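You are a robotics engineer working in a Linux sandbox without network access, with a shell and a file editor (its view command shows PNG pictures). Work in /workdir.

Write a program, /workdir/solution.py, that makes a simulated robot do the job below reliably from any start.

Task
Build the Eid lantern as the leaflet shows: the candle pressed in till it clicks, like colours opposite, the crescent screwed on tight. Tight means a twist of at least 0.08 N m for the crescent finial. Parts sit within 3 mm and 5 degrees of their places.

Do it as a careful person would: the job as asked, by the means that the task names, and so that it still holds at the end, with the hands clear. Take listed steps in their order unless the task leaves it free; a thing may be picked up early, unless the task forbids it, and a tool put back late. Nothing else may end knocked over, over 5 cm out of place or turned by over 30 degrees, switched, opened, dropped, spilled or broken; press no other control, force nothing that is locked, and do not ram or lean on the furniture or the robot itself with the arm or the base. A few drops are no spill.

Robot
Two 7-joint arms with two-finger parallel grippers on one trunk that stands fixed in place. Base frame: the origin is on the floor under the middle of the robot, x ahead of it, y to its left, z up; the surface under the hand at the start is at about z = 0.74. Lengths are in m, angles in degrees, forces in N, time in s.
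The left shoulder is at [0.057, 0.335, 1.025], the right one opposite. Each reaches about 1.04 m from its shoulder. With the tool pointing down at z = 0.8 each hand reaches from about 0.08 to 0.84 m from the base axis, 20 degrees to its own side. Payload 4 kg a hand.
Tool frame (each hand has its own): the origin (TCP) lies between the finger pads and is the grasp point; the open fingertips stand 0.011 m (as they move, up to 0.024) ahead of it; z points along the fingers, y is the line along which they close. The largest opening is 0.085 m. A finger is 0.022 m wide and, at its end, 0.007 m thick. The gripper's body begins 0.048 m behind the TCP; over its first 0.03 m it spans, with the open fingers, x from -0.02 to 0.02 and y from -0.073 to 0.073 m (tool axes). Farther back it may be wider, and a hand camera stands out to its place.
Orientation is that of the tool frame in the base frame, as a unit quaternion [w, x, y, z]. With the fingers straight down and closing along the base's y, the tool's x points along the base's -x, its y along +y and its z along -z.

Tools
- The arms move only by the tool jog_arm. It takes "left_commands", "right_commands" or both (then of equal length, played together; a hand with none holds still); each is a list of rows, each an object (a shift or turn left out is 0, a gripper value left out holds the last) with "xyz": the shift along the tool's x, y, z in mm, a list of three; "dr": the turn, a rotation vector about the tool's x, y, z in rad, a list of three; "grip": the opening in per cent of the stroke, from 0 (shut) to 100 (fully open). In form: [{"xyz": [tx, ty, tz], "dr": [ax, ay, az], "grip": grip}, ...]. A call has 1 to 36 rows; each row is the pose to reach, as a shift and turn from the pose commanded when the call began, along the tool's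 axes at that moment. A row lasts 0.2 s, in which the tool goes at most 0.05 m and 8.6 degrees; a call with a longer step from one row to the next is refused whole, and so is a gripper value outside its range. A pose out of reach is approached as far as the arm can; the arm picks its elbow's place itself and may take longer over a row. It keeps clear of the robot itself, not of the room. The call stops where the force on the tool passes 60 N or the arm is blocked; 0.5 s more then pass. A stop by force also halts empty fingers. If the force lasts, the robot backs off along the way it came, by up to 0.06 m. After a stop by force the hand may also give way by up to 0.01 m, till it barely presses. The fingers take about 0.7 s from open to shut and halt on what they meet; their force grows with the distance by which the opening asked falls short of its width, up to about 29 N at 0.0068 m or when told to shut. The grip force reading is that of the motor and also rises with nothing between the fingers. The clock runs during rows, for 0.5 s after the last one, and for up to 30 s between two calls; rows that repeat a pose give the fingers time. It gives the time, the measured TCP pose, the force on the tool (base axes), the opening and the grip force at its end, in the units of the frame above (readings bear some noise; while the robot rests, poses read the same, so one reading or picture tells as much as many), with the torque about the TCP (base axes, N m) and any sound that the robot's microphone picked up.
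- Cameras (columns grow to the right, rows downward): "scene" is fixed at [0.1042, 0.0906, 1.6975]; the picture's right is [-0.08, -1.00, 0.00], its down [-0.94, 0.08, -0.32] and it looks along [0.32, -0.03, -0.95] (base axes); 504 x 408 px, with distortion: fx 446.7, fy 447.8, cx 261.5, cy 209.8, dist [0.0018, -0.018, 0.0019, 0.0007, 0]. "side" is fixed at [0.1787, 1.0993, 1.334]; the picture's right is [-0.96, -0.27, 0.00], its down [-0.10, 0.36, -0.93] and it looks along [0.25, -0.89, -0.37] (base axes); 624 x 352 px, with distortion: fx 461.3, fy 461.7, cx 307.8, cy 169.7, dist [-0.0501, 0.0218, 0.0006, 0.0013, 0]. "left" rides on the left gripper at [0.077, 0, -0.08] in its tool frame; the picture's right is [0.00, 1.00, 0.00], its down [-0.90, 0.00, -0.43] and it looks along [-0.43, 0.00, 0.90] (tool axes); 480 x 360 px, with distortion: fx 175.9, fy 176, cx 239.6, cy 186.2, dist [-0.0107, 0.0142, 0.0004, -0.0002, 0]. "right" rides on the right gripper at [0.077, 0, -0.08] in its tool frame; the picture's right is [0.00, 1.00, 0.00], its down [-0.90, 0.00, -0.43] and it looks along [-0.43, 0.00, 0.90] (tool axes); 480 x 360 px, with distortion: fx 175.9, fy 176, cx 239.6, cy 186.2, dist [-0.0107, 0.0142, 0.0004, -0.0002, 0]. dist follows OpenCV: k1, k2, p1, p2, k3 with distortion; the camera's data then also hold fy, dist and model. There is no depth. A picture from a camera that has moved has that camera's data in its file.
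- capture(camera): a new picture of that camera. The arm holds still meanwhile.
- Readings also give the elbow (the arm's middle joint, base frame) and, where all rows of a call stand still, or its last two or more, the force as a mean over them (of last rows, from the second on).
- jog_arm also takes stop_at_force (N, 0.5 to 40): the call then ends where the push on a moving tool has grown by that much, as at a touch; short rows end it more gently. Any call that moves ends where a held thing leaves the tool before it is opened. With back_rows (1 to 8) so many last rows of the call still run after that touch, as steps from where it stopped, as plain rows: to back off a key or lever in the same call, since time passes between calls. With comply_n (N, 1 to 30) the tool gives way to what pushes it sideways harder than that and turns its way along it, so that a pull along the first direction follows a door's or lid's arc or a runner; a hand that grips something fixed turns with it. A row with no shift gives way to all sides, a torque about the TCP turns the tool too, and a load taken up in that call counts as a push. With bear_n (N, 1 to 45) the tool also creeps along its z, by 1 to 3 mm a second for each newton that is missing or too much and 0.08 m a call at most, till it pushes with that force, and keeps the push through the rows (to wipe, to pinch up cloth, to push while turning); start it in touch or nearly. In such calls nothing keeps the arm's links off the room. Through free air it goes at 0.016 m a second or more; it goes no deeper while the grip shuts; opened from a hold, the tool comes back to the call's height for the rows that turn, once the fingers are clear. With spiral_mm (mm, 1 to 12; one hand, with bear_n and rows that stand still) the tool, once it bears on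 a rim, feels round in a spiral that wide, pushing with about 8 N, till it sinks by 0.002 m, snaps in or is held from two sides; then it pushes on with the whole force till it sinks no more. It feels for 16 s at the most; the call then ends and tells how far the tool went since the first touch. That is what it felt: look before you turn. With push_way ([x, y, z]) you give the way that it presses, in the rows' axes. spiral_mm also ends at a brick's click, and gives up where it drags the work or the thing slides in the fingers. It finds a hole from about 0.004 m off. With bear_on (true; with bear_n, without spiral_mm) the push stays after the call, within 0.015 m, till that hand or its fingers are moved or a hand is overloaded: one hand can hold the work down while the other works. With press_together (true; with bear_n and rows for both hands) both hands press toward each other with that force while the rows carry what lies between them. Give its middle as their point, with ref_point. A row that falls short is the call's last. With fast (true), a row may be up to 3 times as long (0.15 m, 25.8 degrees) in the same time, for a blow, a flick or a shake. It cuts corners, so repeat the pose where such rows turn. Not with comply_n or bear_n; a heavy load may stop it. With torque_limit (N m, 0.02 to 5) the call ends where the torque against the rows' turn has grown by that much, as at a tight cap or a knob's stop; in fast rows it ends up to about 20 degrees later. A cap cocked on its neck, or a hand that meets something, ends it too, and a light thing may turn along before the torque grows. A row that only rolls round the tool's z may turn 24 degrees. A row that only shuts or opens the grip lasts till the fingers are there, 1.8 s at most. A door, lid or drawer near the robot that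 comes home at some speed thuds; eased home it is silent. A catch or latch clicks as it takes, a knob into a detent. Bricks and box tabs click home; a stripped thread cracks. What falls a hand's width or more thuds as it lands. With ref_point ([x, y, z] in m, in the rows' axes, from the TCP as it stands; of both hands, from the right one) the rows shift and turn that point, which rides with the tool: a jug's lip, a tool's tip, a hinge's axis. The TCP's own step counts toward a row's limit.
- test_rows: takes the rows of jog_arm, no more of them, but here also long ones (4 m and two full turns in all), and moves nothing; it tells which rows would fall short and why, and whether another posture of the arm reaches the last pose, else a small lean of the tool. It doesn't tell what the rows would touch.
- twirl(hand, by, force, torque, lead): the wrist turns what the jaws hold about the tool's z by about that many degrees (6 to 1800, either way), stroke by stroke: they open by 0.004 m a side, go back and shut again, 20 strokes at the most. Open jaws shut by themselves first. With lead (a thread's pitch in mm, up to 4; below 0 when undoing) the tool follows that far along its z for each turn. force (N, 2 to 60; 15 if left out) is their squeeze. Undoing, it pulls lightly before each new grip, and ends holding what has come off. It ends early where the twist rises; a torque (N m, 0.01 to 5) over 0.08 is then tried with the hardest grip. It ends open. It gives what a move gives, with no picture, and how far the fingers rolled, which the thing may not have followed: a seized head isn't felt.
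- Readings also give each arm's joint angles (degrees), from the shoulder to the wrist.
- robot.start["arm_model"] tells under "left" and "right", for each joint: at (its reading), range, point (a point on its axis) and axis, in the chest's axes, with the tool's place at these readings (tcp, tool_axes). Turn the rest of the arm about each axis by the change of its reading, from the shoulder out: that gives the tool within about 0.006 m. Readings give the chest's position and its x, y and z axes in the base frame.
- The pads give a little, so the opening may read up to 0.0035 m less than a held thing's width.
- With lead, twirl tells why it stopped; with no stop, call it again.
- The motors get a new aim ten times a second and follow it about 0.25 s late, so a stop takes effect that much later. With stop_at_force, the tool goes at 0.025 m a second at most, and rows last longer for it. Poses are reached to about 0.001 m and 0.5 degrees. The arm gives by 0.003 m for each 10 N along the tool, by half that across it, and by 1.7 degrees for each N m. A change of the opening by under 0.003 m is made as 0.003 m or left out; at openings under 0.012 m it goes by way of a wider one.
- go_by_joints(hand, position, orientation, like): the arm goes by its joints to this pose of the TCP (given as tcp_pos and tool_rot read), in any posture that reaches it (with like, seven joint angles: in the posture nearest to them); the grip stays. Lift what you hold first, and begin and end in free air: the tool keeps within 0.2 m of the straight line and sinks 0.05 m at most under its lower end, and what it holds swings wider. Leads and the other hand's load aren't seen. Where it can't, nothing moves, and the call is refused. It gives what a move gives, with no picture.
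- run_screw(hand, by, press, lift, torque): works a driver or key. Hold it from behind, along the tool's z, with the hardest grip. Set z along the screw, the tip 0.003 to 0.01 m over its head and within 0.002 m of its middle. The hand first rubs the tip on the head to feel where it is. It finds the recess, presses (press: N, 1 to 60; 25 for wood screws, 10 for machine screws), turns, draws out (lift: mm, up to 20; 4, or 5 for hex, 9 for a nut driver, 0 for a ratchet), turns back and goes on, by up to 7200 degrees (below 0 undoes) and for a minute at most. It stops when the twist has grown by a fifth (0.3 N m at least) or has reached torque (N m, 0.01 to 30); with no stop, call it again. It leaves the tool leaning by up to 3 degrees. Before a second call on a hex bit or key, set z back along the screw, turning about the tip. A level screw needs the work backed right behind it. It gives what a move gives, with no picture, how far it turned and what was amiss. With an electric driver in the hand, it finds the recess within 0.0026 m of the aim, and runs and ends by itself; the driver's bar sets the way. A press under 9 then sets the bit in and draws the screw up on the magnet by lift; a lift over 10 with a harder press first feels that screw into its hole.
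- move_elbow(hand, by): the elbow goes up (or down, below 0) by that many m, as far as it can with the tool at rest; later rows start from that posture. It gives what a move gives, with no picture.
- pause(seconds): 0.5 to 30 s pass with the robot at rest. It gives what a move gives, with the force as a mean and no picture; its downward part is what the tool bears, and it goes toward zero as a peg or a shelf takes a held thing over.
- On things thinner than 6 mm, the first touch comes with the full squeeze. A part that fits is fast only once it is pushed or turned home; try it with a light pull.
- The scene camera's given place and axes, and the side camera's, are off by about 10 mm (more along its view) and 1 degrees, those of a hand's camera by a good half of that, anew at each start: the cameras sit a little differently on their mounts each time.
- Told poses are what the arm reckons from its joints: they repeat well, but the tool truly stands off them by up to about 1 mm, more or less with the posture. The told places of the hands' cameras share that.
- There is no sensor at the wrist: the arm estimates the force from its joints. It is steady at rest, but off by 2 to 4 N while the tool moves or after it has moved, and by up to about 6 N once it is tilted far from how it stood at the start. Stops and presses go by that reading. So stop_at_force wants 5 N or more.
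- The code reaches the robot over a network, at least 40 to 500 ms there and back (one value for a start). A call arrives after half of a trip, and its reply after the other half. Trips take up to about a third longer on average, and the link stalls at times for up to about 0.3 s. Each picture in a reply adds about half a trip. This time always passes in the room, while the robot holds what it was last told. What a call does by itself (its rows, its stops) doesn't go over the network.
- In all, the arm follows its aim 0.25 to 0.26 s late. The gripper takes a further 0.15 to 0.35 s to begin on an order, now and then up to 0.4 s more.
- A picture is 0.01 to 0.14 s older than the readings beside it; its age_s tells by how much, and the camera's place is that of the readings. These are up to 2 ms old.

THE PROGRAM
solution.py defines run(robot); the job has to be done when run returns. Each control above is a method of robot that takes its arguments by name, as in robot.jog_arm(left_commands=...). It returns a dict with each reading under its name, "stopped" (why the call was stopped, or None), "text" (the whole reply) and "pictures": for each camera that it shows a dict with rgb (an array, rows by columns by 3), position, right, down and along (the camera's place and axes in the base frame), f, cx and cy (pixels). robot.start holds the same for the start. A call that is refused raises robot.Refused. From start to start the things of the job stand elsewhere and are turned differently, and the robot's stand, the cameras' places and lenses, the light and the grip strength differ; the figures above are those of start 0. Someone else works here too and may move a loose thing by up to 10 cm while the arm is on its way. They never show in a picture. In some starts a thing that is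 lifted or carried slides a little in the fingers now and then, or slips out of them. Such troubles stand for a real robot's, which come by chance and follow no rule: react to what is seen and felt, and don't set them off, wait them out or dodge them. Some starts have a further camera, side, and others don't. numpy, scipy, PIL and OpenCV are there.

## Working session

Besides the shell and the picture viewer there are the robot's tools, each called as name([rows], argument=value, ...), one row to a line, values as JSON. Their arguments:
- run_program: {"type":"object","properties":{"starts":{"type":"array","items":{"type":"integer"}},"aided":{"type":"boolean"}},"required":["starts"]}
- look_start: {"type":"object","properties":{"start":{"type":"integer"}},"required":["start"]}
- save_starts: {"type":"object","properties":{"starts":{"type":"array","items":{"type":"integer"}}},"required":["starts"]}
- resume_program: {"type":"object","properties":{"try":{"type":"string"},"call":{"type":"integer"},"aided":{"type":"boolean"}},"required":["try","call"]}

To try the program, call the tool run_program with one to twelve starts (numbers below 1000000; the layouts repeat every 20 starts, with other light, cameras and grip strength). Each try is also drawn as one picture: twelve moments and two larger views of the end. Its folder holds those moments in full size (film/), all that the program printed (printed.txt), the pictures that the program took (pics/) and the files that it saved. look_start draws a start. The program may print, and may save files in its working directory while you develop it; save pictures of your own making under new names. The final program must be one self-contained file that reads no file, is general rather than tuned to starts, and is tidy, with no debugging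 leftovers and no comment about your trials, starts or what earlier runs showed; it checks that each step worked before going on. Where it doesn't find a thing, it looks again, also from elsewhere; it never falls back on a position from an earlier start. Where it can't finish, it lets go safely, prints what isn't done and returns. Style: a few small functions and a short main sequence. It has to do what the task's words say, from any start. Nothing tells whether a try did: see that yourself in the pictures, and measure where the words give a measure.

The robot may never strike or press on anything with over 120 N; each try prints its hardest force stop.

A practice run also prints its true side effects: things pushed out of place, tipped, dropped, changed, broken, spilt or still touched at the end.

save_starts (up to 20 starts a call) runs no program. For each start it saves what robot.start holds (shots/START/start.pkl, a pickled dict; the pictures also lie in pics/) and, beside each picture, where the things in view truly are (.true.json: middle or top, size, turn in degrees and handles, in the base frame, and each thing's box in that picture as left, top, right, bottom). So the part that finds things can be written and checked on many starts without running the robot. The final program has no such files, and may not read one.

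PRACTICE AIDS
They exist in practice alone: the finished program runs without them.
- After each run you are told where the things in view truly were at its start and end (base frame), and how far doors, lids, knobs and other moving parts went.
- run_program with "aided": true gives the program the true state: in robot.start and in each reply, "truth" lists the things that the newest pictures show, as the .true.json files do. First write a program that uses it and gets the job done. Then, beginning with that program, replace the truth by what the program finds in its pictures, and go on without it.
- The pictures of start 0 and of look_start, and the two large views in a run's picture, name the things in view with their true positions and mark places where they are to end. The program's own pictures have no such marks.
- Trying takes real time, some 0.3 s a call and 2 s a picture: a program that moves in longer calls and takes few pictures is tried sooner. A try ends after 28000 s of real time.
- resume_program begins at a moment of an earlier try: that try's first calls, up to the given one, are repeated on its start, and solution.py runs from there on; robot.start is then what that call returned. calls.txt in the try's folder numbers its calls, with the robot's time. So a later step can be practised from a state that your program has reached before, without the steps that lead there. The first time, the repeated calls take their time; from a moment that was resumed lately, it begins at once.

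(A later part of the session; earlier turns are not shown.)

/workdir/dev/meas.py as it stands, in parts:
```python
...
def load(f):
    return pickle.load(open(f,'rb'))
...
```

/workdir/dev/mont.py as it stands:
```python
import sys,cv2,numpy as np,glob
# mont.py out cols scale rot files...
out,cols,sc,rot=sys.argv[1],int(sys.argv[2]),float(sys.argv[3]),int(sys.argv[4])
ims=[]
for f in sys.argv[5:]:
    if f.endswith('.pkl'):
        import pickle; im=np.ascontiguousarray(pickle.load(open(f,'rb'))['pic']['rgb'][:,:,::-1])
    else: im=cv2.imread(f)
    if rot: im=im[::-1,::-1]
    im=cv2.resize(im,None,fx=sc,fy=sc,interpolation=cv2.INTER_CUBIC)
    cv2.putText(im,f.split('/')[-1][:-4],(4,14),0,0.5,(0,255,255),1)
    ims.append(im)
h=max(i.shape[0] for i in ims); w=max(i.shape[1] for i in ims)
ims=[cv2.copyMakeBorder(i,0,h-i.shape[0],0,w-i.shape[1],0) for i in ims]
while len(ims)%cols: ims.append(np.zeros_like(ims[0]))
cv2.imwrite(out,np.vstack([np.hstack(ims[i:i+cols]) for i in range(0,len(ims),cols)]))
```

run_program(starts=[1,2,3], aided=true)

```text
start 1: the program ran to its end; ended at 262 s after 181 calls; force stops 0; side effects: none; picture: runs/011_start1/film.png
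truly, at the start (base frame, m): corner post middle [0.422, 0.177, 0.812], turned -90.0 degrees; corner post middle [0.422, 0.112, 0.812], turned -90.0 degrees; corner post middle [0.492, 0.177, 0.812], turned -90.0 degrees; corner post middle [0.492, 0.112, 0.812], turned -90.0 degrees; red window pane middle [0.422, -0.263, 0.797], turned -90.0 degrees; blue window pane middle [0.422, -0.363, 0.797], turned -90.0 degrees; red window pane middle [0.492, -0.363, 0.797], turned -90.0 degrees; blue window pane middle [0.492, -0.263, 0.797], turned -90.0 degrees; lantern roof middle [0.281, 0.06, 0.778], turned 86.0 degrees; battery candle middle [0.26, -0.284, 0.764], turned -62.0 degrees; crescent finial middle [0.268, -0.149, 0.759], turned 16.0 degrees; leaflet middle [0.698, -0.105, 0.873], turned -102.0 degrees; lantern base middle [0.417, -0.093, 0.759], turned -90.0 degrees; lantern jig middle [0.377, -0.093, 0.751], turned -90.0 degrees
truly, at the end (base frame, m): corner post middle [0.458, -0.052, 0.816], turned -90.0 degrees; corner post middle [0.458, -0.134, 0.816], turned -90.0 degrees; corner post middle [0.376, -0.052, 0.816], turned -88.0 degrees; corner post middle [0.376, -0.134, 0.816], turned -90.0 degrees; red window pane middle [0.458, -0.093, 0.817], turned -90.0 degrees; blue window pane middle [0.417, -0.134, 0.817], turned -180.0 degrees; red window pane middle [0.377, -0.094, 0.817], turned -90.0 degrees; blue window pane middle [0.417, -0.052, 0.817], turned 0.0 degrees; lantern roof middle [0.417, -0.093, 0.902], turned 90.0 degrees; battery candle middle [0.26, -0.284, 0.764], turned -62.0 degrees; crescent finial middle [0.27, -0.149, 0.759], turned 16.0 degrees; lantern base middle [0.417, -0.093, 0.759], turned -90.0 degrees; lantern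 jig middle [0.377, -0.093, 0.751], turned -90.0 degrees; leaflet middle [0.698, -0.105, 0.873], turned -102.0 degrees
ed in row 2 (left hand): the force on the tool changed 
post1c     t=108 inhand [-0.7 -0.2 41.6] yaw -0.1 tilt 0 open 0.0161 37.5
post moved [ 0. -0.]
post2a     t=116 inhand [-0.4  0.5 43.8] yaw 0.0 tilt 0 open 0.0161 38.1
post2b     t=121 inhand [-0.7 -0.  44. ] yaw 0.0 tilt 0 open 0.0161 38.1
press [ 0.4577 -0.0526  0.8597] stopped in row 2 (left hand): the force on the tool changed 
post2c     t=124 inhand [-0.5  0.7 43.7] yaw 0.1 tilt 0 open 0.0161 38.4
post moved [ 0. -0.]
post3a     t=132 inhand [ 0.5 -0.7 42.8] yaw 0.0 tilt 0 open 0.0161 37.7
post3b     t=137 inhand [ 0.5 -0.1 42.8] yaw 0.0 tilt 0 open 0.0161 37.9
press [ 0.376  -0.0515  0.8592] stopped in row 2 (left hand): the force on the tool changed 
post3c     t=140 inhand [ 0.1 -0.5 43.2] yaw 0.0 tilt 0 open 0.0161 37.7
pane moved [0. 0.]
pane0a     t=152 inhand [-0.4  0.7 51.6] yaw 0.0 tilt 0 open 0.0029 33.0
pane0b     t=156 inhand [-0.4  0.1 51.5] yaw 0.0 tilt 0 open 0.0029 32.7
press [ 0.458  -0.0933  0.8686] stopped in row 4 (right hand): the force on the tool changed
pane0c     t=163 inhand [-0.8 -0.  51.6] yaw -0.3 tilt 0 open 0.0029 33.1
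pane moved [0. 0.]
pane1a     t=170 inhand [-0.1  0.1 51.2] yaw 0.0 tilt 0 open 0.0029 32.7
pane1b     t=175 inhand [ 0.  -0.1 51.4] yaw 0.0 tilt 0 open 0.0029 32.4
press [ 0.3761 -0.0935  0.8685] stopped in row 4 (right hand): the force on the tool changed
pane1c     t=182 inhand [-0.2 -0.2 51.5] yaw 0.2 tilt 0 open 0.0029 32.1
pane moved [0. 0.]
pane2a     t=189 inhand [ 0.2  0.5 49.9] yaw 0.0 tilt 0 open 0.0029 33.1
pane2b     t=194 inhand [ 0.1  0.  49.6] yaw 0.0 tilt 0 open 0.0029 32.7
press [ 0.4175 -0.052   0.867 ] stopped in row 4 (right hand): the force on the tool changed
pane2c     t=201 inhand [-0.6  0.  50. ] yaw 0.1 tilt 0 open 0.0029 32.8
pane moved [0. 0.]
pane3a     t=210 inhand [-0.8 -0.4 49.7] yaw 0.0 tilt 0 open 0.0029 32.6
pane3b     t=215 inhand [-1.  -0.  49.5] yaw 0.0 tilt 0 open 0.0029 32.8
press [ 0.4184 -0.1347  0.8667] stopped in row 4 (right hand): the force on the tool changed
pane3c     t=222 inhand [-0.3 -0.4 49.7] yaw -0.2 tilt 0 open 0.0029 32.5
roof moved [0. 0. 0.]
roof moved [0. 0. 0.]
roofa      t=236 inhand [ 0.8 -0.1 30.8] yaw 0.0 tilt 0 open 0.03 38.0
roofb      t=239 inhand [ 0.7  0.1 31.4] yaw 0.0 tilt 0 open 0.03 38.0
press [ 0.4173 -0.0923  0.9338] stopped in row 2 (left hand): the force on the tool changed 
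finial moved [0.002 0.    0.   ]
finial moved [0.002 0.    0.   ]
finial moved [0.002 0.    0.   ]

start 2: the program ran to its end; ended at 279 s after 184 calls; force stops 0; side effects: none; picture: runs/011_start2/film.png
truly, at the start (base frame, m): corner post middle [0.472, 0.227, 0.812], turned -90.0 degrees; corner post middle [0.472, 0.162, 0.812], turned -90.0 degrees; corner post middle [0.542, 0.227, 0.812], turned -90.0 degrees; corner post middle [0.542, 0.162, 0.812], turned -90.0 degrees; red window pane middle [0.472, -0.213, 0.797], turned -90.0 degrees; blue window pane middle [0.472, -0.313, 0.797], turned -90.0 degrees; red window pane middle [0.542, -0.313, 0.797], turned -90.0 degrees; blue window pane middle [0.542, -0.213, 0.797], turned -90.0 degrees; lantern roof middle [0.293, 0.202, 0.778], turned -82.0 degrees; battery candle middle [0.306, -0.332, 0.764], turned 70.0 degrees; crescent finial middle [0.339, 0.014, 0.759], turned 19.0 degrees; lantern base middle [0.467, -0.043, 0.759], turned -90.0 degrees; lantern jig middle [0.427, -0.043, 0.751], turned -90.0 degrees; leaflet middle [0.766, -0.025, 0.873], turned -105.0 degrees
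truly, at the end (base frame, m): corner post middle [0.508, -0.002, 0.816], turned -90.0 degrees; corner post middle [0.508, -0.084, 0.816], turned -90.0 degrees; corner post middle [0.426, -0.002, 0.816], turned -90.0 degrees; corner post middle [0.426, -0.084, 0.816], turned -90.0 degrees; red window pane middle [0.508, -0.043, 0.817], turned -90.0 degrees; blue window pane middle [0.467, -0.084, 0.817], turned 180.0 degrees; red window pane middle [0.426, -0.043, 0.817], turned -90.0 degrees; blue window pane middle [0.467, -0.002, 0.817], turned 0.0 degrees; lantern roof middle [0.467, -0.043, 0.902], turned -90.0 degrees; battery candle middle [0.467, -0.043, 0.785], turned -130.0 degrees; crescent finial middle [0.341, 0.015, 0.759], turned 19.0 degrees; lantern base middle [0.467, -0.043, 0.759], turned -90.0 degrees; lantern jig middle [0.427, -0.043, 0.751], turned -90.0 degrees; leaflet middle [0.766, -0.025, 0.873], turned -105.0 degrees
 in row 2 (left hand): the force on the tool changed 
post1c     t=117 inhand [-0.9  1.2 43. ] yaw -0.1 tilt 0 open 0.016 23.6
post moved [-0. -0.]
post2a     t=126 inhand [ 0.4  0.3 43.3] yaw 0.0 tilt 0 open 0.016 24.2
post2b     t=130 inhand [-0.4  0.8 44.2] yaw 0.0 tilt 0 open 0.016 24.0
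press [ 0.5086 -0.0019  0.8596] stopped in row 2 (left hand): the force on the tool changed 
post2c     t=134 inhand [ 0.   0.7 43.6] yaw 0.1 tilt 0 open 0.016 23.9
post moved [ 0. -0.]
post3a     t=142 inhand [-0.3  0.  43.7] yaw 0.0 tilt 0 open 0.016 23.9
post3b     t=147 inhand [-0.2  0.5 43.6] yaw 0.0 tilt 0 open 0.016 23.5
press [ 0.4261 -0.002   0.8597] stopped in row 2 (left hand): the force on the tool changed 
post3c     t=150 inhand [ 0.4 -0.2 43.7] yaw 0.0 tilt 0 open 0.016 23.4
pane moved [-0.  0.]
pane0a     t=162 inhand [ 0.7 -0.3 50.2] yaw 0.0 tilt 0 open 0.0029 19.0
pane0b     t=166 inhand [ 0.6 -0.2 50. ] yaw 0.0 tilt 0 open 0.0029 19.5
press [ 0.5082 -0.0435  0.867 ] stopped in row 4 (right hand): the force on the tool changed
pane0c     t=173 inhand [ 0.5  0.1 50. ] yaw -0.4 tilt 0 open 0.0029 19.0
pane moved [0. 0.]
pane1a     t=182 inhand [ 0.3  0.3 51.1] yaw 0.0 tilt 0 open 0.0029 19.3
pane1b     t=186 inhand [ 0.1 -0.3 51.2] yaw 0.0 tilt 0 open 0.0029 19.3
press [ 0.4264 -0.0434  0.8683] stopped in row 4 (right hand): the force on the tool changed
pane1c     t=194 inhand [ 0.4 -0.4 51.3] yaw -0.0 tilt 0 open 0.0029 18.9
pane moved [0. 0.]
pane2a     t=202 inhand [ 0.8  0.  51.3] yaw 0.0 tilt 0 open 0.0029 19.9
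pane2b     t=207 inhand [ 0.4  0.2 51.5] yaw 0.0 tilt 0 open 0.0029 18.4
press [ 0.4671 -0.0015  0.8683] stopped in row 4 (right hand): the force on the tool changed
pane2c     t=214 inhand [ 0.1  0.7 51.3] yaw 0.1 tilt 0 open 0.0029 18.8
pane moved [-0.  0.]
pane3a     t=223 inhand [ 0.2 -0.4 50.2] yaw 0.0 tilt 0 open 0.0029 18.5
pane3b     t=229 inhand [-0.3 -0.6 49.6] yaw 0.0 tilt 0 open 0.0029 18.9
press [ 0.4668 -0.0845  0.8674] stopped in row 4 (right hand): the force on the tool changed
pane3c     t=236 inhand [ 0.1 -0.4 50.4] yaw -0.1 tilt 0 open 0.0029 18.8
roof moved [0. 0. 0.]
roof moved [0. 0. 0.]
roofa      t=250 inhand [-0.9 -0.2 32.8] yaw 0.0 tilt 0 open 0.0301 24.0
roofb      t=254 inhand [-1.1  0.4 32.6] yaw 0.0 tilt 0 open 0.0301 24.0
press [ 0.4673 -0.0446  0.9351] stopped in row 2 (left hand): the force on the tool changed 
finial moved [0.002 0.001 0.   ]
finial moved [0.002 0.001 0.   ]
finial moved [0.002 0.001 0.   ]

start 3: the program ran to its end; ended at 264 s after 184 calls; force stops 0; side effects: none; picture: runs/011_start3/film.png
truly, at the start (base frame, m): corner post middle [0.522, 0.327, 0.812], turned -90.0 degrees; corner post middle [0.522, 0.262, 0.812], turned -90.0 degrees; corner post middle [0.592, 0.327, 0.812], turned -90.0 degrees; corner post middle [0.592, 0.262, 0.812], turned -90.0 degrees; red window pane middle [0.522, -0.113, 0.797], turned -90.0 degrees; blue window pane middle [0.522, -0.213, 0.797], turned -90.0 degrees; red window pane middle [0.592, -0.213, 0.797], turned -90.0 degrees; blue window pane middle [0.592, -0.113, 0.797], turned -90.0 degrees; lantern roof middle [0.396, 0.299, 0.778], turned -76.0 degrees; battery candle middle [0.459, -0.21, 0.764], turned 35.0 degrees; crescent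 finial middle [0.361, 0.136, 0.759], turned -106.0 degrees; lantern jig middle [0.477, 0.057, 0.751], turned -90.0 degrees; lantern base middle [0.517, 0.057, 0.759], turned -90.0 degrees; leaflet middle [0.799, -0.038, 0.873], turned -99.0 degrees
truly, at the end (base frame, m): corner post middle [0.558, 0.098, 0.816], turned -90.0 degrees; corner post middle [0.558, 0.016, 0.816], turned -90.0 degrees; corner post middle [0.476, 0.098, 0.816], turned -90.0 degrees; corner post middle [0.476, 0.016, 0.816], turned -90.0 degrees; red window pane middle [0.558, 0.057, 0.817], turned -90.0 degrees; blue window pane middle [0.517, 0.016, 0.817], turned 180.0 degrees; red window pane middle [0.476, 0.057, 0.817], turned -90.0 degrees; blue window pane middle [0.518, 0.098, 0.817], turned 0.0 degrees; lantern roof middle [0.517, 0.057, 0.903], turned -90.0 degrees; battery candle middle [0.517, 0.057, 0.785], turned 35.0 degrees; crescent finial middle [0.361, 0.138, 0.759], turned -106.0 degrees; lantern base middle [0.517, 0.057, 0.759], turned -90.0 degrees; lantern jig middle [0.477, 0.057, 0.751], turned -90.0 degrees; leaflet middle [0.799, -0.038, 0.873], turned -99.0 degrees
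757 0.0168 0.8586] stopped in row 2 (left hand): the force on the tool changed 
post1c     t=110 inhand [-0.3  0.5 42.6] yaw 0.0 tilt 0 open 0.0159 36.3
post moved [0. 0.]
post2a     t=118 inhand [ 0.1  0.4 42.9] yaw 0.0 tilt 0 open 0.0159 36.2
post2b     t=122 inhand [-0.1 -0.1 43.8] yaw 0.0 tilt 0 open 0.0159 35.7
press [0.5582 0.0979 0.8597] stopped in row 2 (left hand): the force on the tool changed 
post2c     t=126 inhand [-0.   0.1 43.7] yaw -0.2 tilt 0 open 0.0159 35.6
post moved [0. 0.]
post3a     t=134 inhand [ 1.2  0.1 43.6] yaw 0.0 tilt 0 open 0.0159 36.0
post3b     t=139 inhand [ 1.4  1.  42.4] yaw 0.0 tilt 0 open 0.0159 35.6
press [0.4772 0.0973 0.8593] stopped in row 2 (left hand): the force on the tool changed 
post3c     t=142 inhand [ 1.2  0.5 43.3] yaw 0.3 tilt 0 open 0.0159 35.4
pane moved [0. 0.]
pane0a     t=153 inhand [ 0.7  0.6 49.8] yaw 0.0 tilt 0 open 0.0027 30.5
pane0b     t=157 inhand [ 0.8  0.2 50.6] yaw 0.0 tilt 0 open 0.0027 30.2
press [0.558  0.0555 0.867 ] stopped in row 4 (right hand): the force on the tool changed
pane0c     t=164 inhand [ 1.6  0.1 50. ] yaw -0.2 tilt 0 open 0.0027 30.8
pane moved [0. 0.]
pane1a     t=172 inhand [ 0.4  0.3 50.6] yaw 0.0 tilt 0 open 0.0027 30.7
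pane1b     t=176 inhand [ 0.5  0.4 51. ] yaw 0.0 tilt 0 open 0.0027 31.0
press [0.4763 0.0566 0.8675] stopped in row 4 (right hand): the force on the tool changed
pane1c     t=183 inhand [ 0.3  0.7 50.5] yaw 0.2 tilt 0 open 0.0027 30.9
pane moved [0. 0.]
pane2a     t=190 inhand [ 0.6  0.  52.1] yaw 0.0 tilt 0 open 0.0027 30.5
pane2b     t=196 inhand [ 1.3 -0.8 52.2] yaw 0.0 tilt 0 open 0.0027 30.5
press [0.5187 0.099  0.8692] stopped in row 4 (right hand): the force on the tool changed
pane2c     t=203 inhand [ 0.6 -0.8 52.2] yaw -0.3 tilt 0 open 0.0027 30.5
pane moved [0. 0.]
pane3a     t=212 inhand [ 0.1  0.8 49.8] yaw 0.0 tilt 1 open 0.0027 30.5
pane3b     t=217 inhand [ 1.6  0.3 49.3] yaw 0.0 tilt 0 open 0.0027 30.7
press [0.5157 0.016  0.8667] stopped in row 4 (right hand): the force on the tool changed
pane3c     t=224 inhand [ 1.1  0.1 49.7] yaw 0.0 tilt 0 open 0.0027 31.2
roof moved [0. 0. 0.]
roof moved [0. 0. 0.]
roofa      t=237 inhand [ 0.2  0.1 31. ] yaw 0.0 tilt 0 open 0.03 35.6
roofb      t=241 inhand [ 0.1  0.4 30.2] yaw -1.0 tilt 0 open 0.03 35.8
press [0.5173 0.0567 0.933 ] stopped in row 2 (left hand): the force on the tool changed 
finial moved [0.    0.002 0.   ]
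finial moved [0.    0.002 0.   ]
finial moved [0.    0.002 0.   ]
```

```bash
cd /workdir; for s in 1 2 3; do head -22 runs/011_start$s/printed.txt; echo; done; ls runs/011_start1; ls pics | head
```

```text
candle moved [0. 0. 0.]
candle moved [0. 0. 0.]
SHORT right [ 0.26  -0.284  0.778] [-170.    0.    0.] [ 0.2622 -0.2833  0.8243] [-112.9, -48.0, -86.3, 144.8, -59.7, 58.8, 80.1] right hand out of reach, approached as far as the arm can: row 3 (row 3: joint 4 at its end (1 is at the shoulder); short by 0.01 m and 0.0 degrees)
cand0      t=67 inhand [-0.9  0.2 60.1] yaw 18.2 tilt 0 open 0.0 28.2
cand1      t=72 inhand [ 121.7 -214.6   57.7] yaw 38.0 tilt 0 open 0.0 27.8
post moved [0. 0.]
post0a     t=84 inhand [ 0.   0.3 43. ] yaw 0.0 tilt 0 open 0.0161 37.7
post0b     t=88 inhand [ 0.1  0.6 42.9] yaw 0.0 tilt 0 open 0.0161 37.7
press [ 0.4579 -0.1344  0.8594] stopped in row 2 (left hand): the force on the tool changed 
post0c     t=92 inhand [-0.3 -0.1 43.4] yaw 0.0 tilt 0 open 0.0161 37.3
post moved [0. 0.]
post1a     t=100 inhand [-0.3 -0.4 41.7] yaw 0.0 tilt 0 open 0.0161 38.2
post1b     t=105 inhand [-0.7  0.5 41.4] yaw 0.0 tilt 0 open 0.0161 37.5
press [ 0.3753 -0.1336  0.8576] stopped in row 2 (left hand): the force on the tool changed 
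post1c     t=108 inhand [-0.7 -0.2 41.6] yaw -0.1 tilt 0 open 0.0161 37.5
post moved [ 0. -0.]
post2a     t=116 inhand [-0.4  0.5 43.8] yaw 0.0 tilt 0 open 0.0161 38.1
post2b     t=121 inhand [-0.7 -0.  44. ] yaw 0.0 tilt 0 open 0.0161 38.1
press [ 0.4577 -0.0526  0.8597] stopped in row 2 (left hand): the force on the tool changed 
post2c     t=124 inhand [-0.5  0.7 43.7] yaw 0.1 tilt 0 open 0.0161 38.4
post moved [ 0. -0.]
post3a     t=132 inhand [ 0.5 -0.7 42.8] yaw 0.0 tilt 0 open 0.0161 37.7

candle moved [0. 0. 0.]
candle moved [0. 0. 0.]
cand0      t=70 inhand [ 0.7 -0.5 13.3] yaw -29.0 tilt 0 open 0.0378 23.7
cand1      t=76 inhand [ 0.8  0.2 13.2] yaw -30.0 tilt 0 open 0.0378 24.1
press [ 0.4672 -0.0435  0.7984] heard: snap | stopped in row 2 (right hand): the force on the tool changed by as much as was asked; the commanded pose now lies on the row's line, as 
cand2      t=79 inhand [ 0.3  0.5 13.4] yaw -28.8 tilt 0 open 0.0378 23.9
post moved [-0.  0.]
post0a     t=91 inhand [-0.6  0.2 43.1] yaw 0.0 tilt 0 open 0.016 24.0
post0b     t=96 inhand [-0.8  0.4 43.3] yaw 0.0 tilt 0 open 0.016 23.6
press [ 0.5085 -0.0847  0.8589] stopped in row 2 (left hand): the force on the tool changed 
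post0c     t=99 inhand [-0.7  0.5 42.9] yaw -0.2 tilt 0 open 0.016 23.8
post moved [0. 0.]
post1a     t=108 inhand [-0.7  0.2 42.8] yaw 0.0 tilt 0 open 0.016 23.4
post1b     t=113 inhand [-0.7  0.9 42.1] yaw 0.0 tilt 0 open 0.016 23.7
press [ 0.4252 -0.085   0.859 ] stopped in row 2 (left hand): the force on the tool changed 
post1c     t=117 inhand [-0.9  1.2 43. ] yaw -0.1 tilt 0 open 0.016 23.6
post moved [-0. -0.]
post2a     t=126 inhand [ 0.4  0.3 43.3] yaw 0.0 tilt 0 open 0.016 24.2
post2b     t=130 inhand [-0.4  0.8 44.2] yaw 0.0 tilt 0 open 0.016 24.0
press [ 0.5086 -0.0019  0.8596] stopped in row 2 (left hand): the force on the tool changed 
post2c     t=134 inhand [ 0.   0.7 43.6] yaw 0.1 tilt 0 open 0.016 23.9
post moved [ 0. -0.]

candle moved [0. 0. 0.]
candle moved [0. 0. 0.]
cand0      t=68 inhand [-0.3 -0.7 12.3] yaw -45.0 tilt 0 open 0.0376 35.1
cand1      t=71 inhand [-0.6 -0.3 12.7] yaw -45.0 tilt 0 open 0.0376 35.8
press [0.5162 0.0572 0.7975] heard: snap | stopped in row 2 (right hand): the force on the tool changed by as much as was asked; the commanded pose now lies on the row's line, as 
cand2      t=74 inhand [-0.8 -0.1 12.5] yaw 45.0 tilt 0 open 0.0376 35.8
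post moved [0. 0.]
post0a     t=86 inhand [-1.4  0.  43.7] yaw 0.0 tilt 0 open 0.0159 35.7
post0b     t=90 inhand [-1.6 -0.4 43.9] yaw 0.0 tilt 0 open 0.0159 35.3
press [0.5575 0.0139 0.8596] stopped in row 2 (left hand): the force on the tool changed 
post0c     t=94 inhand [-2.1 -0.4 43.6] yaw 0.2 tilt 0 open 0.0159 35.6
post moved [0. 0.]
post1a     t=102 inhand [-0.5  0.4 42.3] yaw 0.0 tilt 1 open 0.0159 36.2
post1b     t=106 inhand [ 0.4  0.1 42.1] yaw 0.0 tilt 0 open 0.0159 35.8
press [0.4757 0.0168 0.8586] stopped in row 2 (left hand): the force on the tool changed 
post1c     t=110 inhand [-0.3  0.5 42.6] yaw 0.0 tilt 0 open 0.0159 36.3
post moved [0. 0.]
post2a     t=118 inhand [ 0.1  0.4 42.9] yaw 0.0 tilt 0 open 0.0159 36.2
post2b     t=122 inhand [-0.1 -0.1 43.8] yaw 0.0 tilt 0 open 0.0159 35.7
press [0.5582 0.0979 0.8597] stopped in row 2 (left hand): the force on the tool changed 
post2c     t=126 inhand [-0.   0.1 43.7] yaw -0.2 tilt 0 open 0.0159 35.6
post moved [0. 0.]

calls.txt
film
film.png
pics
printed.txt
s001_scene.pkl
s002_cal0.pkl
s003_cal1.pkl
s004_cal2.pkl
s005_cal3.pkl
s006_cal4.pkl
s007_cal5.pkl
s008_cal6.pkl
s009_survey.pkl
s010_cal0.pkl
s011_cal1.pkl
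s012_cal2.pkl
s013_cal3.pkl
s014_cal4.pkl
s015_cal5.pkl
s016_cal6.pkl
s017_survey.pkl
s018_candlook.pkl
s019_candpre.pkl
s020_cand0.pkl
s021_cand1.pkl
s022_post0pre.pkl
s023_post0a.pkl
s024_post0b.pkl
s025_post0c.pkl
s026_post1pre.pkl
s027_post1a.pkl
s028_post1b.pkl
s029_post1c.pkl
s030_post2pre.pkl
s031_post2a.pkl
s032_post2b.pkl
s033_post2c.pkl
s034_post3pre.pkl
s035_post3a.pkl
s036_post3b.pkl
s037_post3c.pkl
s038_posts.pkl
s039_pane0pre.pkl
s040_pane0a.pkl
s041_pane0b.pkl
s042_pane0c.pkl
s043_pane1pre.pkl
s044_pane1a.pkl
s045_pane1b.pkl
s046_pane1c.pkl
s047_pane2pre.pkl
s048_pane2a.pkl
s049_pane2b.pkl
s050_pane2c.pkl
s051_pane3pre.pkl
s052_pane3a.pkl
s053_pane3b.pkl
s054_pane3c.pkl
s055_panes.pkl
s056_scene2.pkl
s057_rooflook.pkl
s058_roofpre.pkl
s059_roofa.pkl
s060_roofb.pkl
s061_roofc.pkl
s062_finlook0.pkl
s063_finlook1.pkl
s064_finlook2.pkl
s065_stud.pkl
solution.py
```

```bash
cd /workdir; python dev/mont.py v/a.png 4 1 1 runs/011_start2/s00[2-9]*.pkl runs/011_start2/s01[0-3]*.pkl
```

```text
(no output)
```

View /workdir/v/a.png

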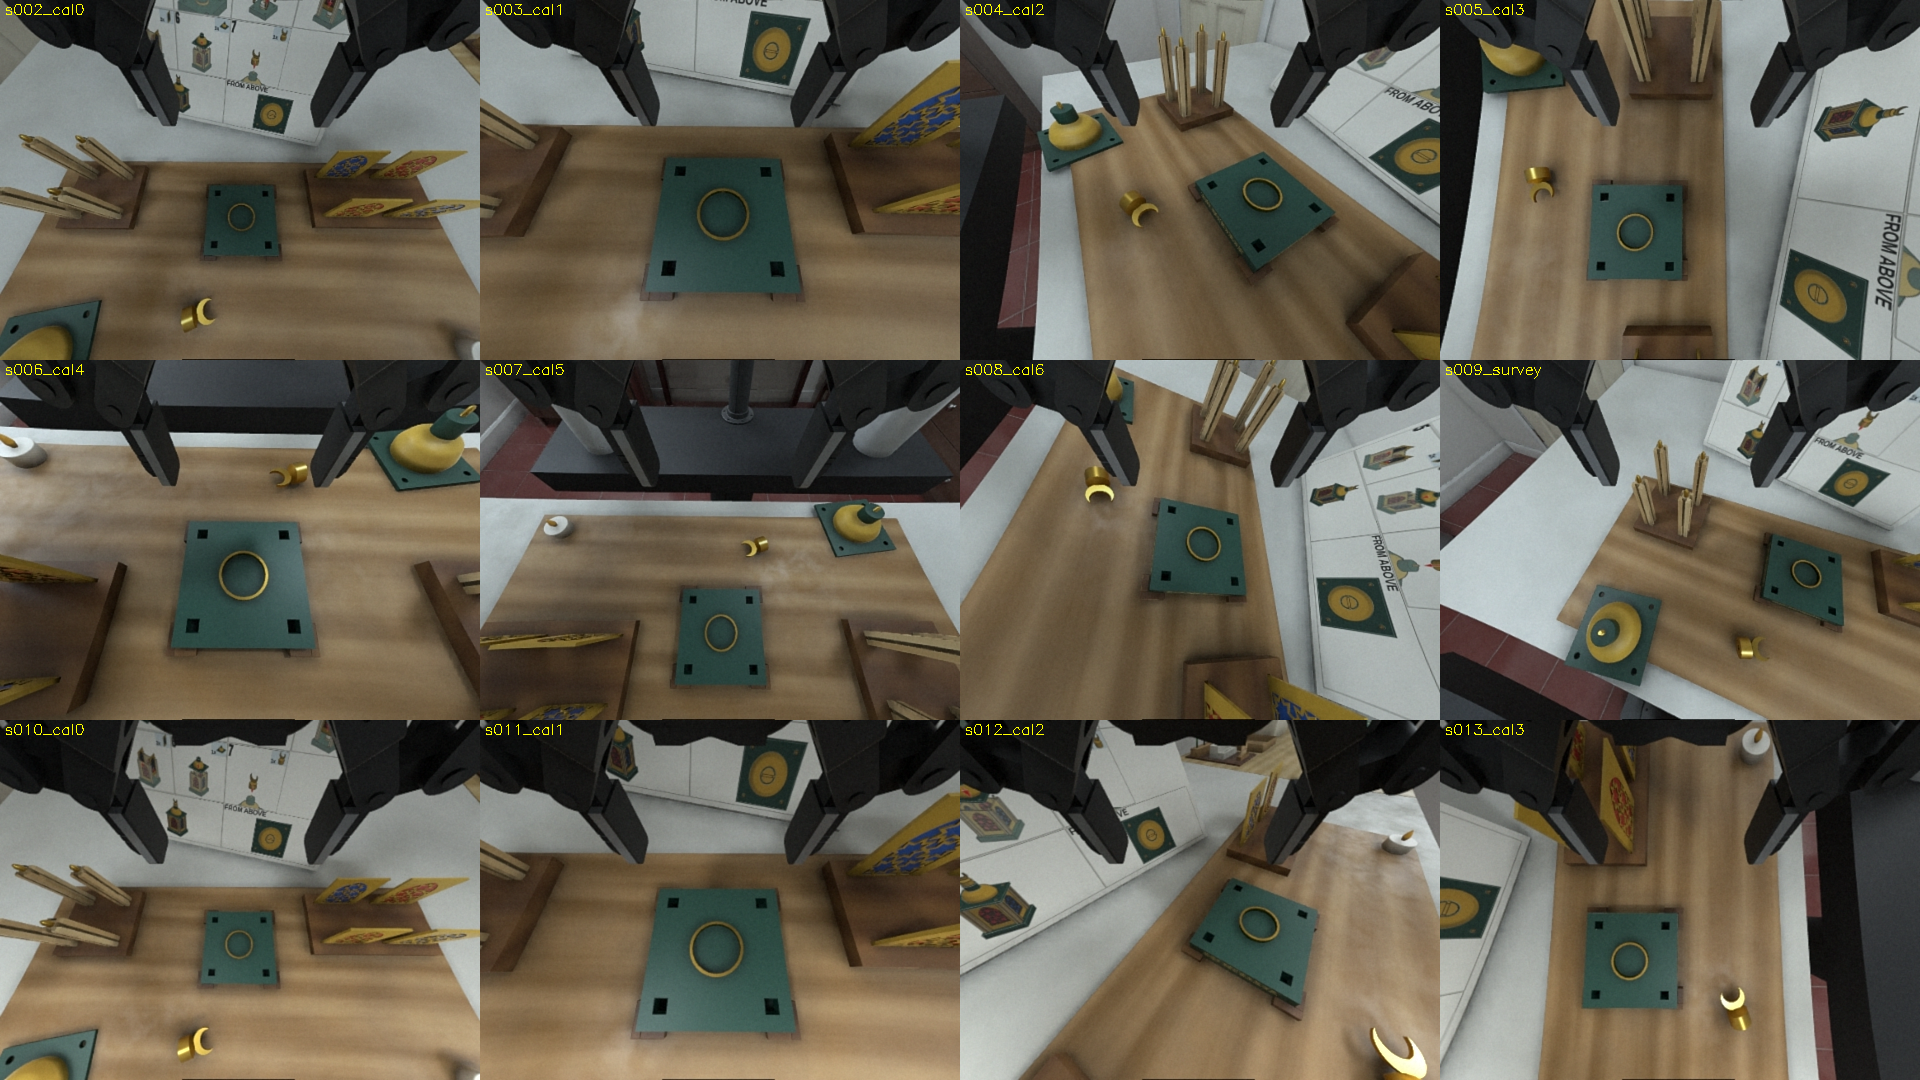

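```bash
cd /workdir; python -c "
import pickle,pprint
s=pickle.load(open('shots/0/start.pkl','rb'))
print(s.keys())
pprint.pprint(s['arm_model'],width=200)
print(s['text'])
"; cat dev/tab2.py; python dev/tab2.py
```

```text
dict_keys(['stopped', 'text', 'time', 'left_tcp_pos', 'left_tool_rot', 'left_contact_force', 'left_torque', 'left_opening', 'left_finger_force', 'left_joint angles', 'left_elbow', 'right_tcp_pos', 'right_tool_rot', 'right_contact_force', 'right_torque', 'right_opening', 'right_finger_force', 'right_joint angles', 'right_elbow', 'chest position', 'chest axes', 'pictures', 'arm_model'])
{'left': {'at': [-30.89, 22.49, -57.37, 82.32, 18.94, 85.33, 154.01],
          'axis': [[0.0, 0.0, -1.0], [-0.5134, 0.8581, 0.0], [0.3283, 0.1964, 0.9239], [0.3909, 0.8622, -0.3222], [0.8961, -0.4365, -0.081], [0.438, 0.899, 0.0014], [0.0009, 0.0011, -1.0]],
          'point': [[0.06, 0.33, -0.1284], [0.0572, 0.3346, 0.0], [0.123, 0.3814, 0.1944], [0.1896, 0.4172, 0.3908], [0.3739, 0.3208, 0.376], [0.4687, 0.2744, 0.3674], [0.4688, 0.2744, 0.1999]],
          'range': [[-175.0, 175.0], [-126.0, 126.0], [-175.0, 175.0], [2.0, 145.0], [-175.0, 175.0], [-117.0, 117.0], [-175.0, 175.0]],
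          'slides': [False, False, False, False, False, False, False],
          'tcp': [0.4689, 0.2745, 0.0579],
          'tool_axes': [[-1.0, -0.0003, -0.0009], [-0.0003, 1.0, 0.0011], [0.0009, 0.0011, -1.0]]},
 'right': {'at': [-16.02, 15.9, -48.76, 89.46, 12.09, 80.0, 146.33],
           'axis': [[0.0, 0.0, 1.0], [0.2759, 0.9612, 0.0], [-0.2634, 0.0756, -0.9617], [-0.5132, 0.8331, 0.206], [-0.8193, -0.5471, 0.1716], [-0.5554, 0.8316, -0.0003], [-0.0019, -0.001, 1.0]],
           'point': [[0.06, -0.33, -0.1284],
                     [0.0585, -0.3352, 0.0],
                     [0.1122, -0.3572, 0.2023],
                     [0.1643, -0.3678, 0.406],
                     [0.3318, -0.2484, 0.3715],
                     [0.4185, -0.1903, 0.3534],
                     [0.4187, -0.19, 0.1859]],
           'range': [[-175.0, 175.0], [-126.0, 126.0], [-175.0, 175.0], [2.0, 145.0], [-175.0, 175.0], [-117.0, 117.0], [-175.0, 175.0]],
           'slides': [False, False, False, False, False, False, False],
           'tcp': [0.419, -0.1899, 0.0439],
           'tool_axes': [[-1.0, -0.0012, -0.0019], [-0.0012, 1.0, 0.001], [0.0019, 0.001, -1.0]]}}
time: 0.0
left_tcp_pos: [0.4686, 0.2746, 1.0827]
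left_tool_rot: [0.001, 0.0, 1.0, 0.001]
left_contact_force: [0.0, 0.0, 0.0]
left_torque: [0.0, 0.0, 0.0]
left_opening: 0.0853
left_finger_force: 0.0
left_joint angles: [-30.9, 22.5, -57.4, 82.3, 18.9, 85.3, 154.0]
left_elbow: [0.189, 0.4169, 1.4161]
right_tcp_pos: [0.4191, -0.1896, 1.0686]
right_tool_rot: [0.001, -0.001, 1.0, 0.001]
right_contact_force: [0.0, 0.0, 0.0]
right_torque: [0.0, 0.0, 0.0]
right_opening: 0.0853
right_finger_force: 0.1
right_joint angles: [-16.0, 15.9, -48.8, 89.5, 12.1, 80.0, 146.3]
right_elbow: [0.164, -0.3679, 1.4311]
chest position: [0.0001, -0.0001, 1.0248]
chest axes: [[1.0, 0.0004, 0.0], [-0.0004, 1.0, 0.0], [0.0, 0.0, 1.0]]
import json,pickle,numpy as np,glob
for s in range(20):
    T={}
    for f in glob.glob(f'shots/{s}/pics/*.true.json'):
        for x in json.load(open(f))['things']:
            T[(x['name'],tuple(x['centre']))]=x
    b=[x for x in T.values() if x['name']=='lantern base'][0]
    c=np.array(b['centre'])
    out=f"{s:2d} base {b['centre']} {b['yaw']} "
    for n in ['lantern roof','battery candle','crescent finial','leaflet']:
        x=[x for x in T.values() if x['name']==n][0]
        out+=f" | {n.split()[-1]} {np.round(np.array(x['centre'])[:2]-c[:2],3)} z{x['centre'][2]} {x['yaw']} {x['tilt']}"
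    print(out)
    print('      ',sorted((x['name'][:3],*np.round(np.array(x['centre'])[:2]-c[:2],3).tolist(),x['yaw']) for x in T.values() if 'pane' in x['name'] or 'post' in x['name']))
 0 base [0.467, 0.007, 0.759] -90.0  | roof [-0.131  0.181] z0.778 121.0 0 | candle [-0.103  0.043] z0.764 23.0 0 | finial [-0.141 -0.146] z0.759 94.0 90 | leaflet [ 0.303 -0.048] z0.873 -104.0 0
       [('blu', 0.005, -0.27, -90.0), ('blu', 0.075, -0.17, -90.0), ('cor', 0.005, 0.205, -90.0), ('cor', 0.005, 0.27, -90.0), ('cor', 0.075, 0.205, -90.0), ('cor', 0.075, 0.27, -90.0), ('red', 0.005, -0.17, -90.0), ('red', 0.075, -0.27, -90.0)]
 1 base [0.417, -0.093, 0.759] -90.0  | roof [-0.136  0.153] z0.778 86.0 0 | candle [-0.157 -0.191] z0.764 -62.0 0 | finial [-0.149 -0.056] z0.759 16.0 90 | leaflet [ 0.281 -0.012] z0.873 -102.0 0
       [('blu', 0.005, -0.27, -90.0), ('blu', 0.075, -0.17, -90.0), ('cor', 0.005, 0.205, -90.0), ('cor', 0.005, 0.27, -90.0), ('cor', 0.075, 0.205, -90.0), ('cor', 0.075, 0.27, -90.0), ('red', 0.005, -0.17, -90.0), ('red', 0.075, -0.27, -90.0)]
 2 base [0.467, -0.043, 0.759] -90.0  | roof [-0.174  0.245] z0.778 -82.0 0 | candle [-0.161 -0.289] z0.764 70.0 0 | finial [-0.128  0.057] z0.759 19.0 90 | leaflet [0.299 0.018] z0.873 -105.0 0
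       [('blu', 0.005, -0.27, -90.0), ('blu', 0.075, -0.17, -90.0), ('cor', 0.005, 0.205, -90.0), ('cor', 0.005, 0.27, -90.0), ('cor', 0.075, 0.205, -90.0), ('cor', 0.075, 0.27, -90.0), ('red', 0.005, -0.17, -90.0), ('red', 0.075, -0.27, -90.0)]
 3 base [0.517, 0.057, 0.759] -90.0  | roof [-0.121  0.242] z0.778 -76.0 0 | candle [-0.058 -0.267] z0.764 35.0 0 | finial [-0.156  0.079] z0.759 -106.0 90 | leaflet [ 0.282 -0.095] z0.873 -99.0 0
       [('blu', 0.005, -0.27, -90.0), ('blu', 0.075, -0.17, -90.0), ('cor', 0.005, 0.205, -90.0), ('cor', 0.005, 0.27, -90.0), ('cor', 0.075, 0.205, -90.0), ('cor', 0.075, 0.27, -90.0), ('red', 0.005, -0.17, -90.0), ('red', 0.075, -0.27, -90.0)]
 4 base [0.467, 0.057, 0.759] -90.0  | roof [-0.08   0.236] z0.778 -96.0 0 | candle [-0.121 -0.297] z0.764 -22.0 0 | finial [-0.139 -0.218] z0.759 57.0 90 | leaflet [0.302 0.047] z0.873 -70.0 0
       [('blu', 0.005, -0.27, -90.0), ('blu', 0.075, -0.17, -90.0), ('cor', 0.005, 0.205, -90.0), ('cor', 0.005, 0.27, -90.0), ('cor', 0.075, 0.205, -90.0), ('cor', 0.075, 0.27, -90.0), ('red', 0.005, -0.17, -90.0), ('red', 0.075, -0.27, -90.0)]
 5 base [0.517, -0.093, 0.759] -90.0  | roof [-0.127  0.176] z0.778 89.0 0 | candle [-0.036 -0.18 ] z0.764 -134.0 0 | finial [-0.169  0.015] z0.759 -139.0 90 | leaflet [ 0.288 -0.029] z0.873 -85.0 0
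       [('blu', 0.005, -0.27, -90.0), ('blu', 0.075, -0.17, -90.0), ('cor', 0.005, 0.205, -90.0), ('cor', 0.005, 0.27, -90.0), ('cor', 0.075, 0.205, -90.0), ('cor', 0.075, 0.27, -90.0), ('red', 0.005, -0.17, -90.0), ('red', 0.075, -0.27, -90.0)]
 6 base [0.467, 0.007, 0.759] -90.0  | roof [-0.118  0.17 ] z0.778 150.0 0 | candle [-0.16  -0.285] z0.764 -137.0 0 | finial [-0.059 -0.091] z0.759 19.0 90 | leaflet [ 0.276 -0.078] z0.873 -93.0 0
       [('blu', 0.005, -0.27, -90.0), ('blu', 0.075, -0.17, -90.0), ('cor', 0.005, 0.205, -90.0), ('cor', 0.005, 0.27, -90.0), ('cor', 0.075, 0.205, -90.0), ('cor', 0.075, 0.27, -90.0), ('red', 0.005, -0.17, -90.0), ('red', 0.075, -0.27, -90.0)]
 7 base [0.567, -0.043, 0.759] -90.0  | roof [-0.169  0.129] z0.778 -96.0 0 | candle [-0.166 -0.212] z0.764 -68.0 0 | finial [-0.069 -0.238] z0.759 30.0 90 | leaflet [ 0.304 -0.105] z0.873 -76.0 0
       [('blu', 0.005, -0.27, -90.0), ('blu', 0.075, -0.17, -90.0), ('cor', 0.005, 0.205, -90.0), ('cor', 0.005, 0.27, -90.0), ('cor', 0.075, 0.205, -90.0), ('cor', 0.075, 0.27, -90.0), ('red', 0.005, -0.17, -90.0), ('red', 0.075, -0.27, -90.0)]
 8 base [0.417, 0.057, 0.759] -90.0  | roof [-0.129  0.134] z0.778 175.0 0 | candle [-0.143 -0.081] z0.764 0.0 0 | finial [-0.088 -0.29 ] z0.759 33.0 90 | leaflet [ 0.301 -0.037] z0.873 -79.0 0
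       [('blu', 0.005, -0.27, -90.0), ('blu', 0.075, -0.17, -90.0), ('cor', 0.005, 0.205, -90.0), ('cor', 0.005, 0.27, -90.0), ('cor', 0.075, 0.205, -90.0), ('cor', 0.075, 0.27, -90.0), ('red', 0.005, -0.17, -90.0), ('red', 0.075, -0.27, -90.0)]
 9 base [0.517, 0.007, 0.759] -90.0  | roof [-0.152  0.226] z0.778 140.0 0 | candle [-0.061 -0.146] z0.764 -152.0 0 | finial [-0.215 -0.188] z0.753 -37.0 90 | leaflet [ 0.293 -0.093] z0.873 -98.0 0
       [('blu', 0.005, -0.27, -90.0), ('blu', 0.075, -0.17, -90.0), ('cor', 0.005, 0.205, -90.0), ('cor', 0.005, 0.27, -90.0), ('cor', 0.075, 0.205, -90.0), ('cor', 0.075, 0.27, -90.0), ('red', 0.005, -0.17, -90.0), ('red', 0.075, -0.27, -90.0)]
10 base [0.417, 0.107, 0.759] -90.0  | roof [-0.132  0.064] z0.778 -89.0 0 | candle [-0.148 -0.117] z0.764 -59.0 0 | finial [-0.138 -0.202] z0.759 47.0 90 | leaflet [ 0.274 -0.105] z0.873 -83.0 0
       [('blu', 0.005, -0.27, -90.0), ('blu', 0.075, -0.17, -90.0), ('cor', 0.005, 0.205, -90.0), ('cor', 0.005, 0.27, -90.0), ('cor', 0.075, 0.205, -90.0), ('cor', 0.075, 0.27, -90.0), ('red', 0.005, -0.17, -90.0), ('red', 0.075, -0.27, -90.0)]
11 base [0.467, 0.007, 0.759] -90.0  | roof [-0.146  0.046] z0.778 -65.0 0 | candle [-0.206 -0.206] z0.762 -3.0 14 | finial [-0.078 -0.135] z0.759 -43.0 90 | leaflet [0.288 0.099] z0.873 -101.0 0
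       [('blu', 0.005, -0.27, -90.0), ('blu', 0.075, -0.17, -90.0), ('cor', 0.005, 0.205, -90.0), ('cor', 0.005, 0.27, -90.0), ('cor', 0.075, 0.205, -90.0), ('cor', 0.075, 0.27, -90.0), ('red', 0.005, -0.17, -90.0), ('red', 0.075, -0.27, -90.0)]
12 base [0.417, 0.007, 0.759] -90.0  | roof [-0.152  0.235] z0.778 -103.0 0 | candle [-0.034 -0.141] z0.764 78.0 0 | finial [-0.118 -0.035] z0.759 -35.0 90 | leaflet [0.3   0.134] z0.873 -83.0 0
       [('blu', 0.005, -0.27, -90.0), ('blu', 0.075, -0.17, -90.0), ('cor', 0.005, 0.205, -90.0), ('cor', 0.005, 0.27, -90.0), ('cor', 0.075, 0.205, -90.0), ('cor', 0.075, 0.27, -90.0), ('red', 0.005, -0.17, -90.0), ('red', 0.075, -0.27, -90.0)]
13 base [0.467, -0.043, 0.759] -90.0  | roof [-0.148  0.279] z0.778 -123.0 0 | candle [-0.076 -0.293] z0.764 153.0 0 | finial [-0.107  0.052] z0.759 -64.0 90 | leaflet [ 0.282 -0.044] z0.873 -90.0 0
       [('blu', 0.005, -0.27, -90.0), ('blu', 0.075, -0.17, -90.0), ('cor', 0.005, 0.205, -90.0), ('cor', 0.005, 0.27, -90.0), ('cor', 0.075, 0.205, -90.0), ('cor', 0.075, 0.27, -90.0), ('red', 0.005, -0.17, -90.0), ('red', 0.075, -0.27, -90.0)]
14 base [0.517, 0.007, 0.759] -90.0  | roof [-0.144  0.044] z0.778 75.0 0 | candle [-0.09  -0.093] z0.764 73.0 0 | finial [-0.05 -0.28] z0.759 158.0 90 | leaflet [0.274 0.052] z0.873 -98.0 0
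       [('blu', 0.005, -0.27, -90.0), ('blu', 0.075, -0.17, -90.0), ('cor', 0.005, 0.205, -90.0), ('cor', 0.005, 0.27, -90.0), ('cor', 0.075, 0.205, -90.0), ('cor', 0.075, 0.27, -90.0), ('red', 0.005, -0.17, -90.0), ('red', 0.075, -0.27, -90.0)]
15 base [0.467, 0.007, 0.759] -90.0  | roof [-0.119  0.226] z0.778 -144.0 0 | candle [-0.191 -0.088] z0.764 -159.0 0 | finial [-0.155 -0.03 ] z0.759 3.0 90 | leaflet [0.282 0.061] z0.873 -97.0 0
       [('blu', 0.005, -0.27, -90.0), ('blu', 0.075, -0.17, -90.0), ('cor', 0.005, 0.205, -90.0), ('cor', 0.005, 0.27, -90.0), ('cor', 0.075, 0.205, -90.0), ('cor', 0.075, 0.27, -90.0), ('red', 0.005, -0.17, -90.0), ('red', 0.075, -0.27, -90.0)]
16 base [0.417, 0.007, 0.759] -90.0  | roof [-0.099  0.242] z0.778 -5.0 0 | candle [-0.176 -0.16 ] z0.764 -132.0 0 | finial [-0.104  0.062] z0.759 -138.0 90 | leaflet [0.298 0.011] z0.873 -85.0 0
       [('blu', 0.005, -0.27, -90.0), ('blu', 0.075, -0.17, -90.0), ('cor', 0.005, 0.205, -90.0), ('cor', 0.005, 0.27, -90.0), ('cor', 0.075, 0.205, -90.0), ('cor', 0.075, 0.27, -90.0), ('red', 0.005, -0.17, -90.0), ('red', 0.075, -0.27, -90.0)]
17 base [0.417, 0.057, 0.759] -90.0  | roof [-0.093  0.229] z0.778 122.0 0 | candle [-0.113 -0.006] z0.764 -149.0 0 | finial [-0.204 -0.191] z0.753 15.0 90 | leaflet [ 0.291 -0.09 ] z0.873 -81.0 0
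       [('blu', 0.005, -0.27, -90.0), ('blu', 0.075, -0.17, -90.0), ('cor', 0.005, 0.205, -90.0), ('cor', 0.005, 0.27, -90.0), ('cor', 0.075, 0.205, -90.0), ('cor', 0.075, 0.27, -90.0), ('red', 0.005, -0.17, -90.0), ('red', 0.075, -0.27, -90.0)]
18 base [0.417, -0.043, 0.759] -90.0  | roof [-0.134  0.235] z0.778 139.0 0 | candle [-0.181  0.076] z0.764 -64.0 0 | finial [-0.029 -0.135] z0.759 -8.0 90 | leaflet [0.285 0.06 ] z0.873 -98.0 0
       [('blu', 0.005, -0.27, -90.0), ('blu', 0.075, -0.17, -90.0), ('cor', 0.005, 0.205, -90.0), ('cor', 0.005, 0.27, -90.0), ('cor', 0.075, 0.205, -90.0), ('cor', 0.075, 0.27, -90.0), ('red', 0.005, -0.17, -90.0), ('red', 0.075, -0.27, -90.0)]Traceback (most recent call last):
  File "/workdir/dev/tab2.py", line 11, in <module>
    x=[x for x in T.values() if x['name']==n][0]
      ~~~~~~~~~~~~~~~~~~~~~~~~~~~~~~~~~~~~~~~^^^
IndexError: list index out of range
```

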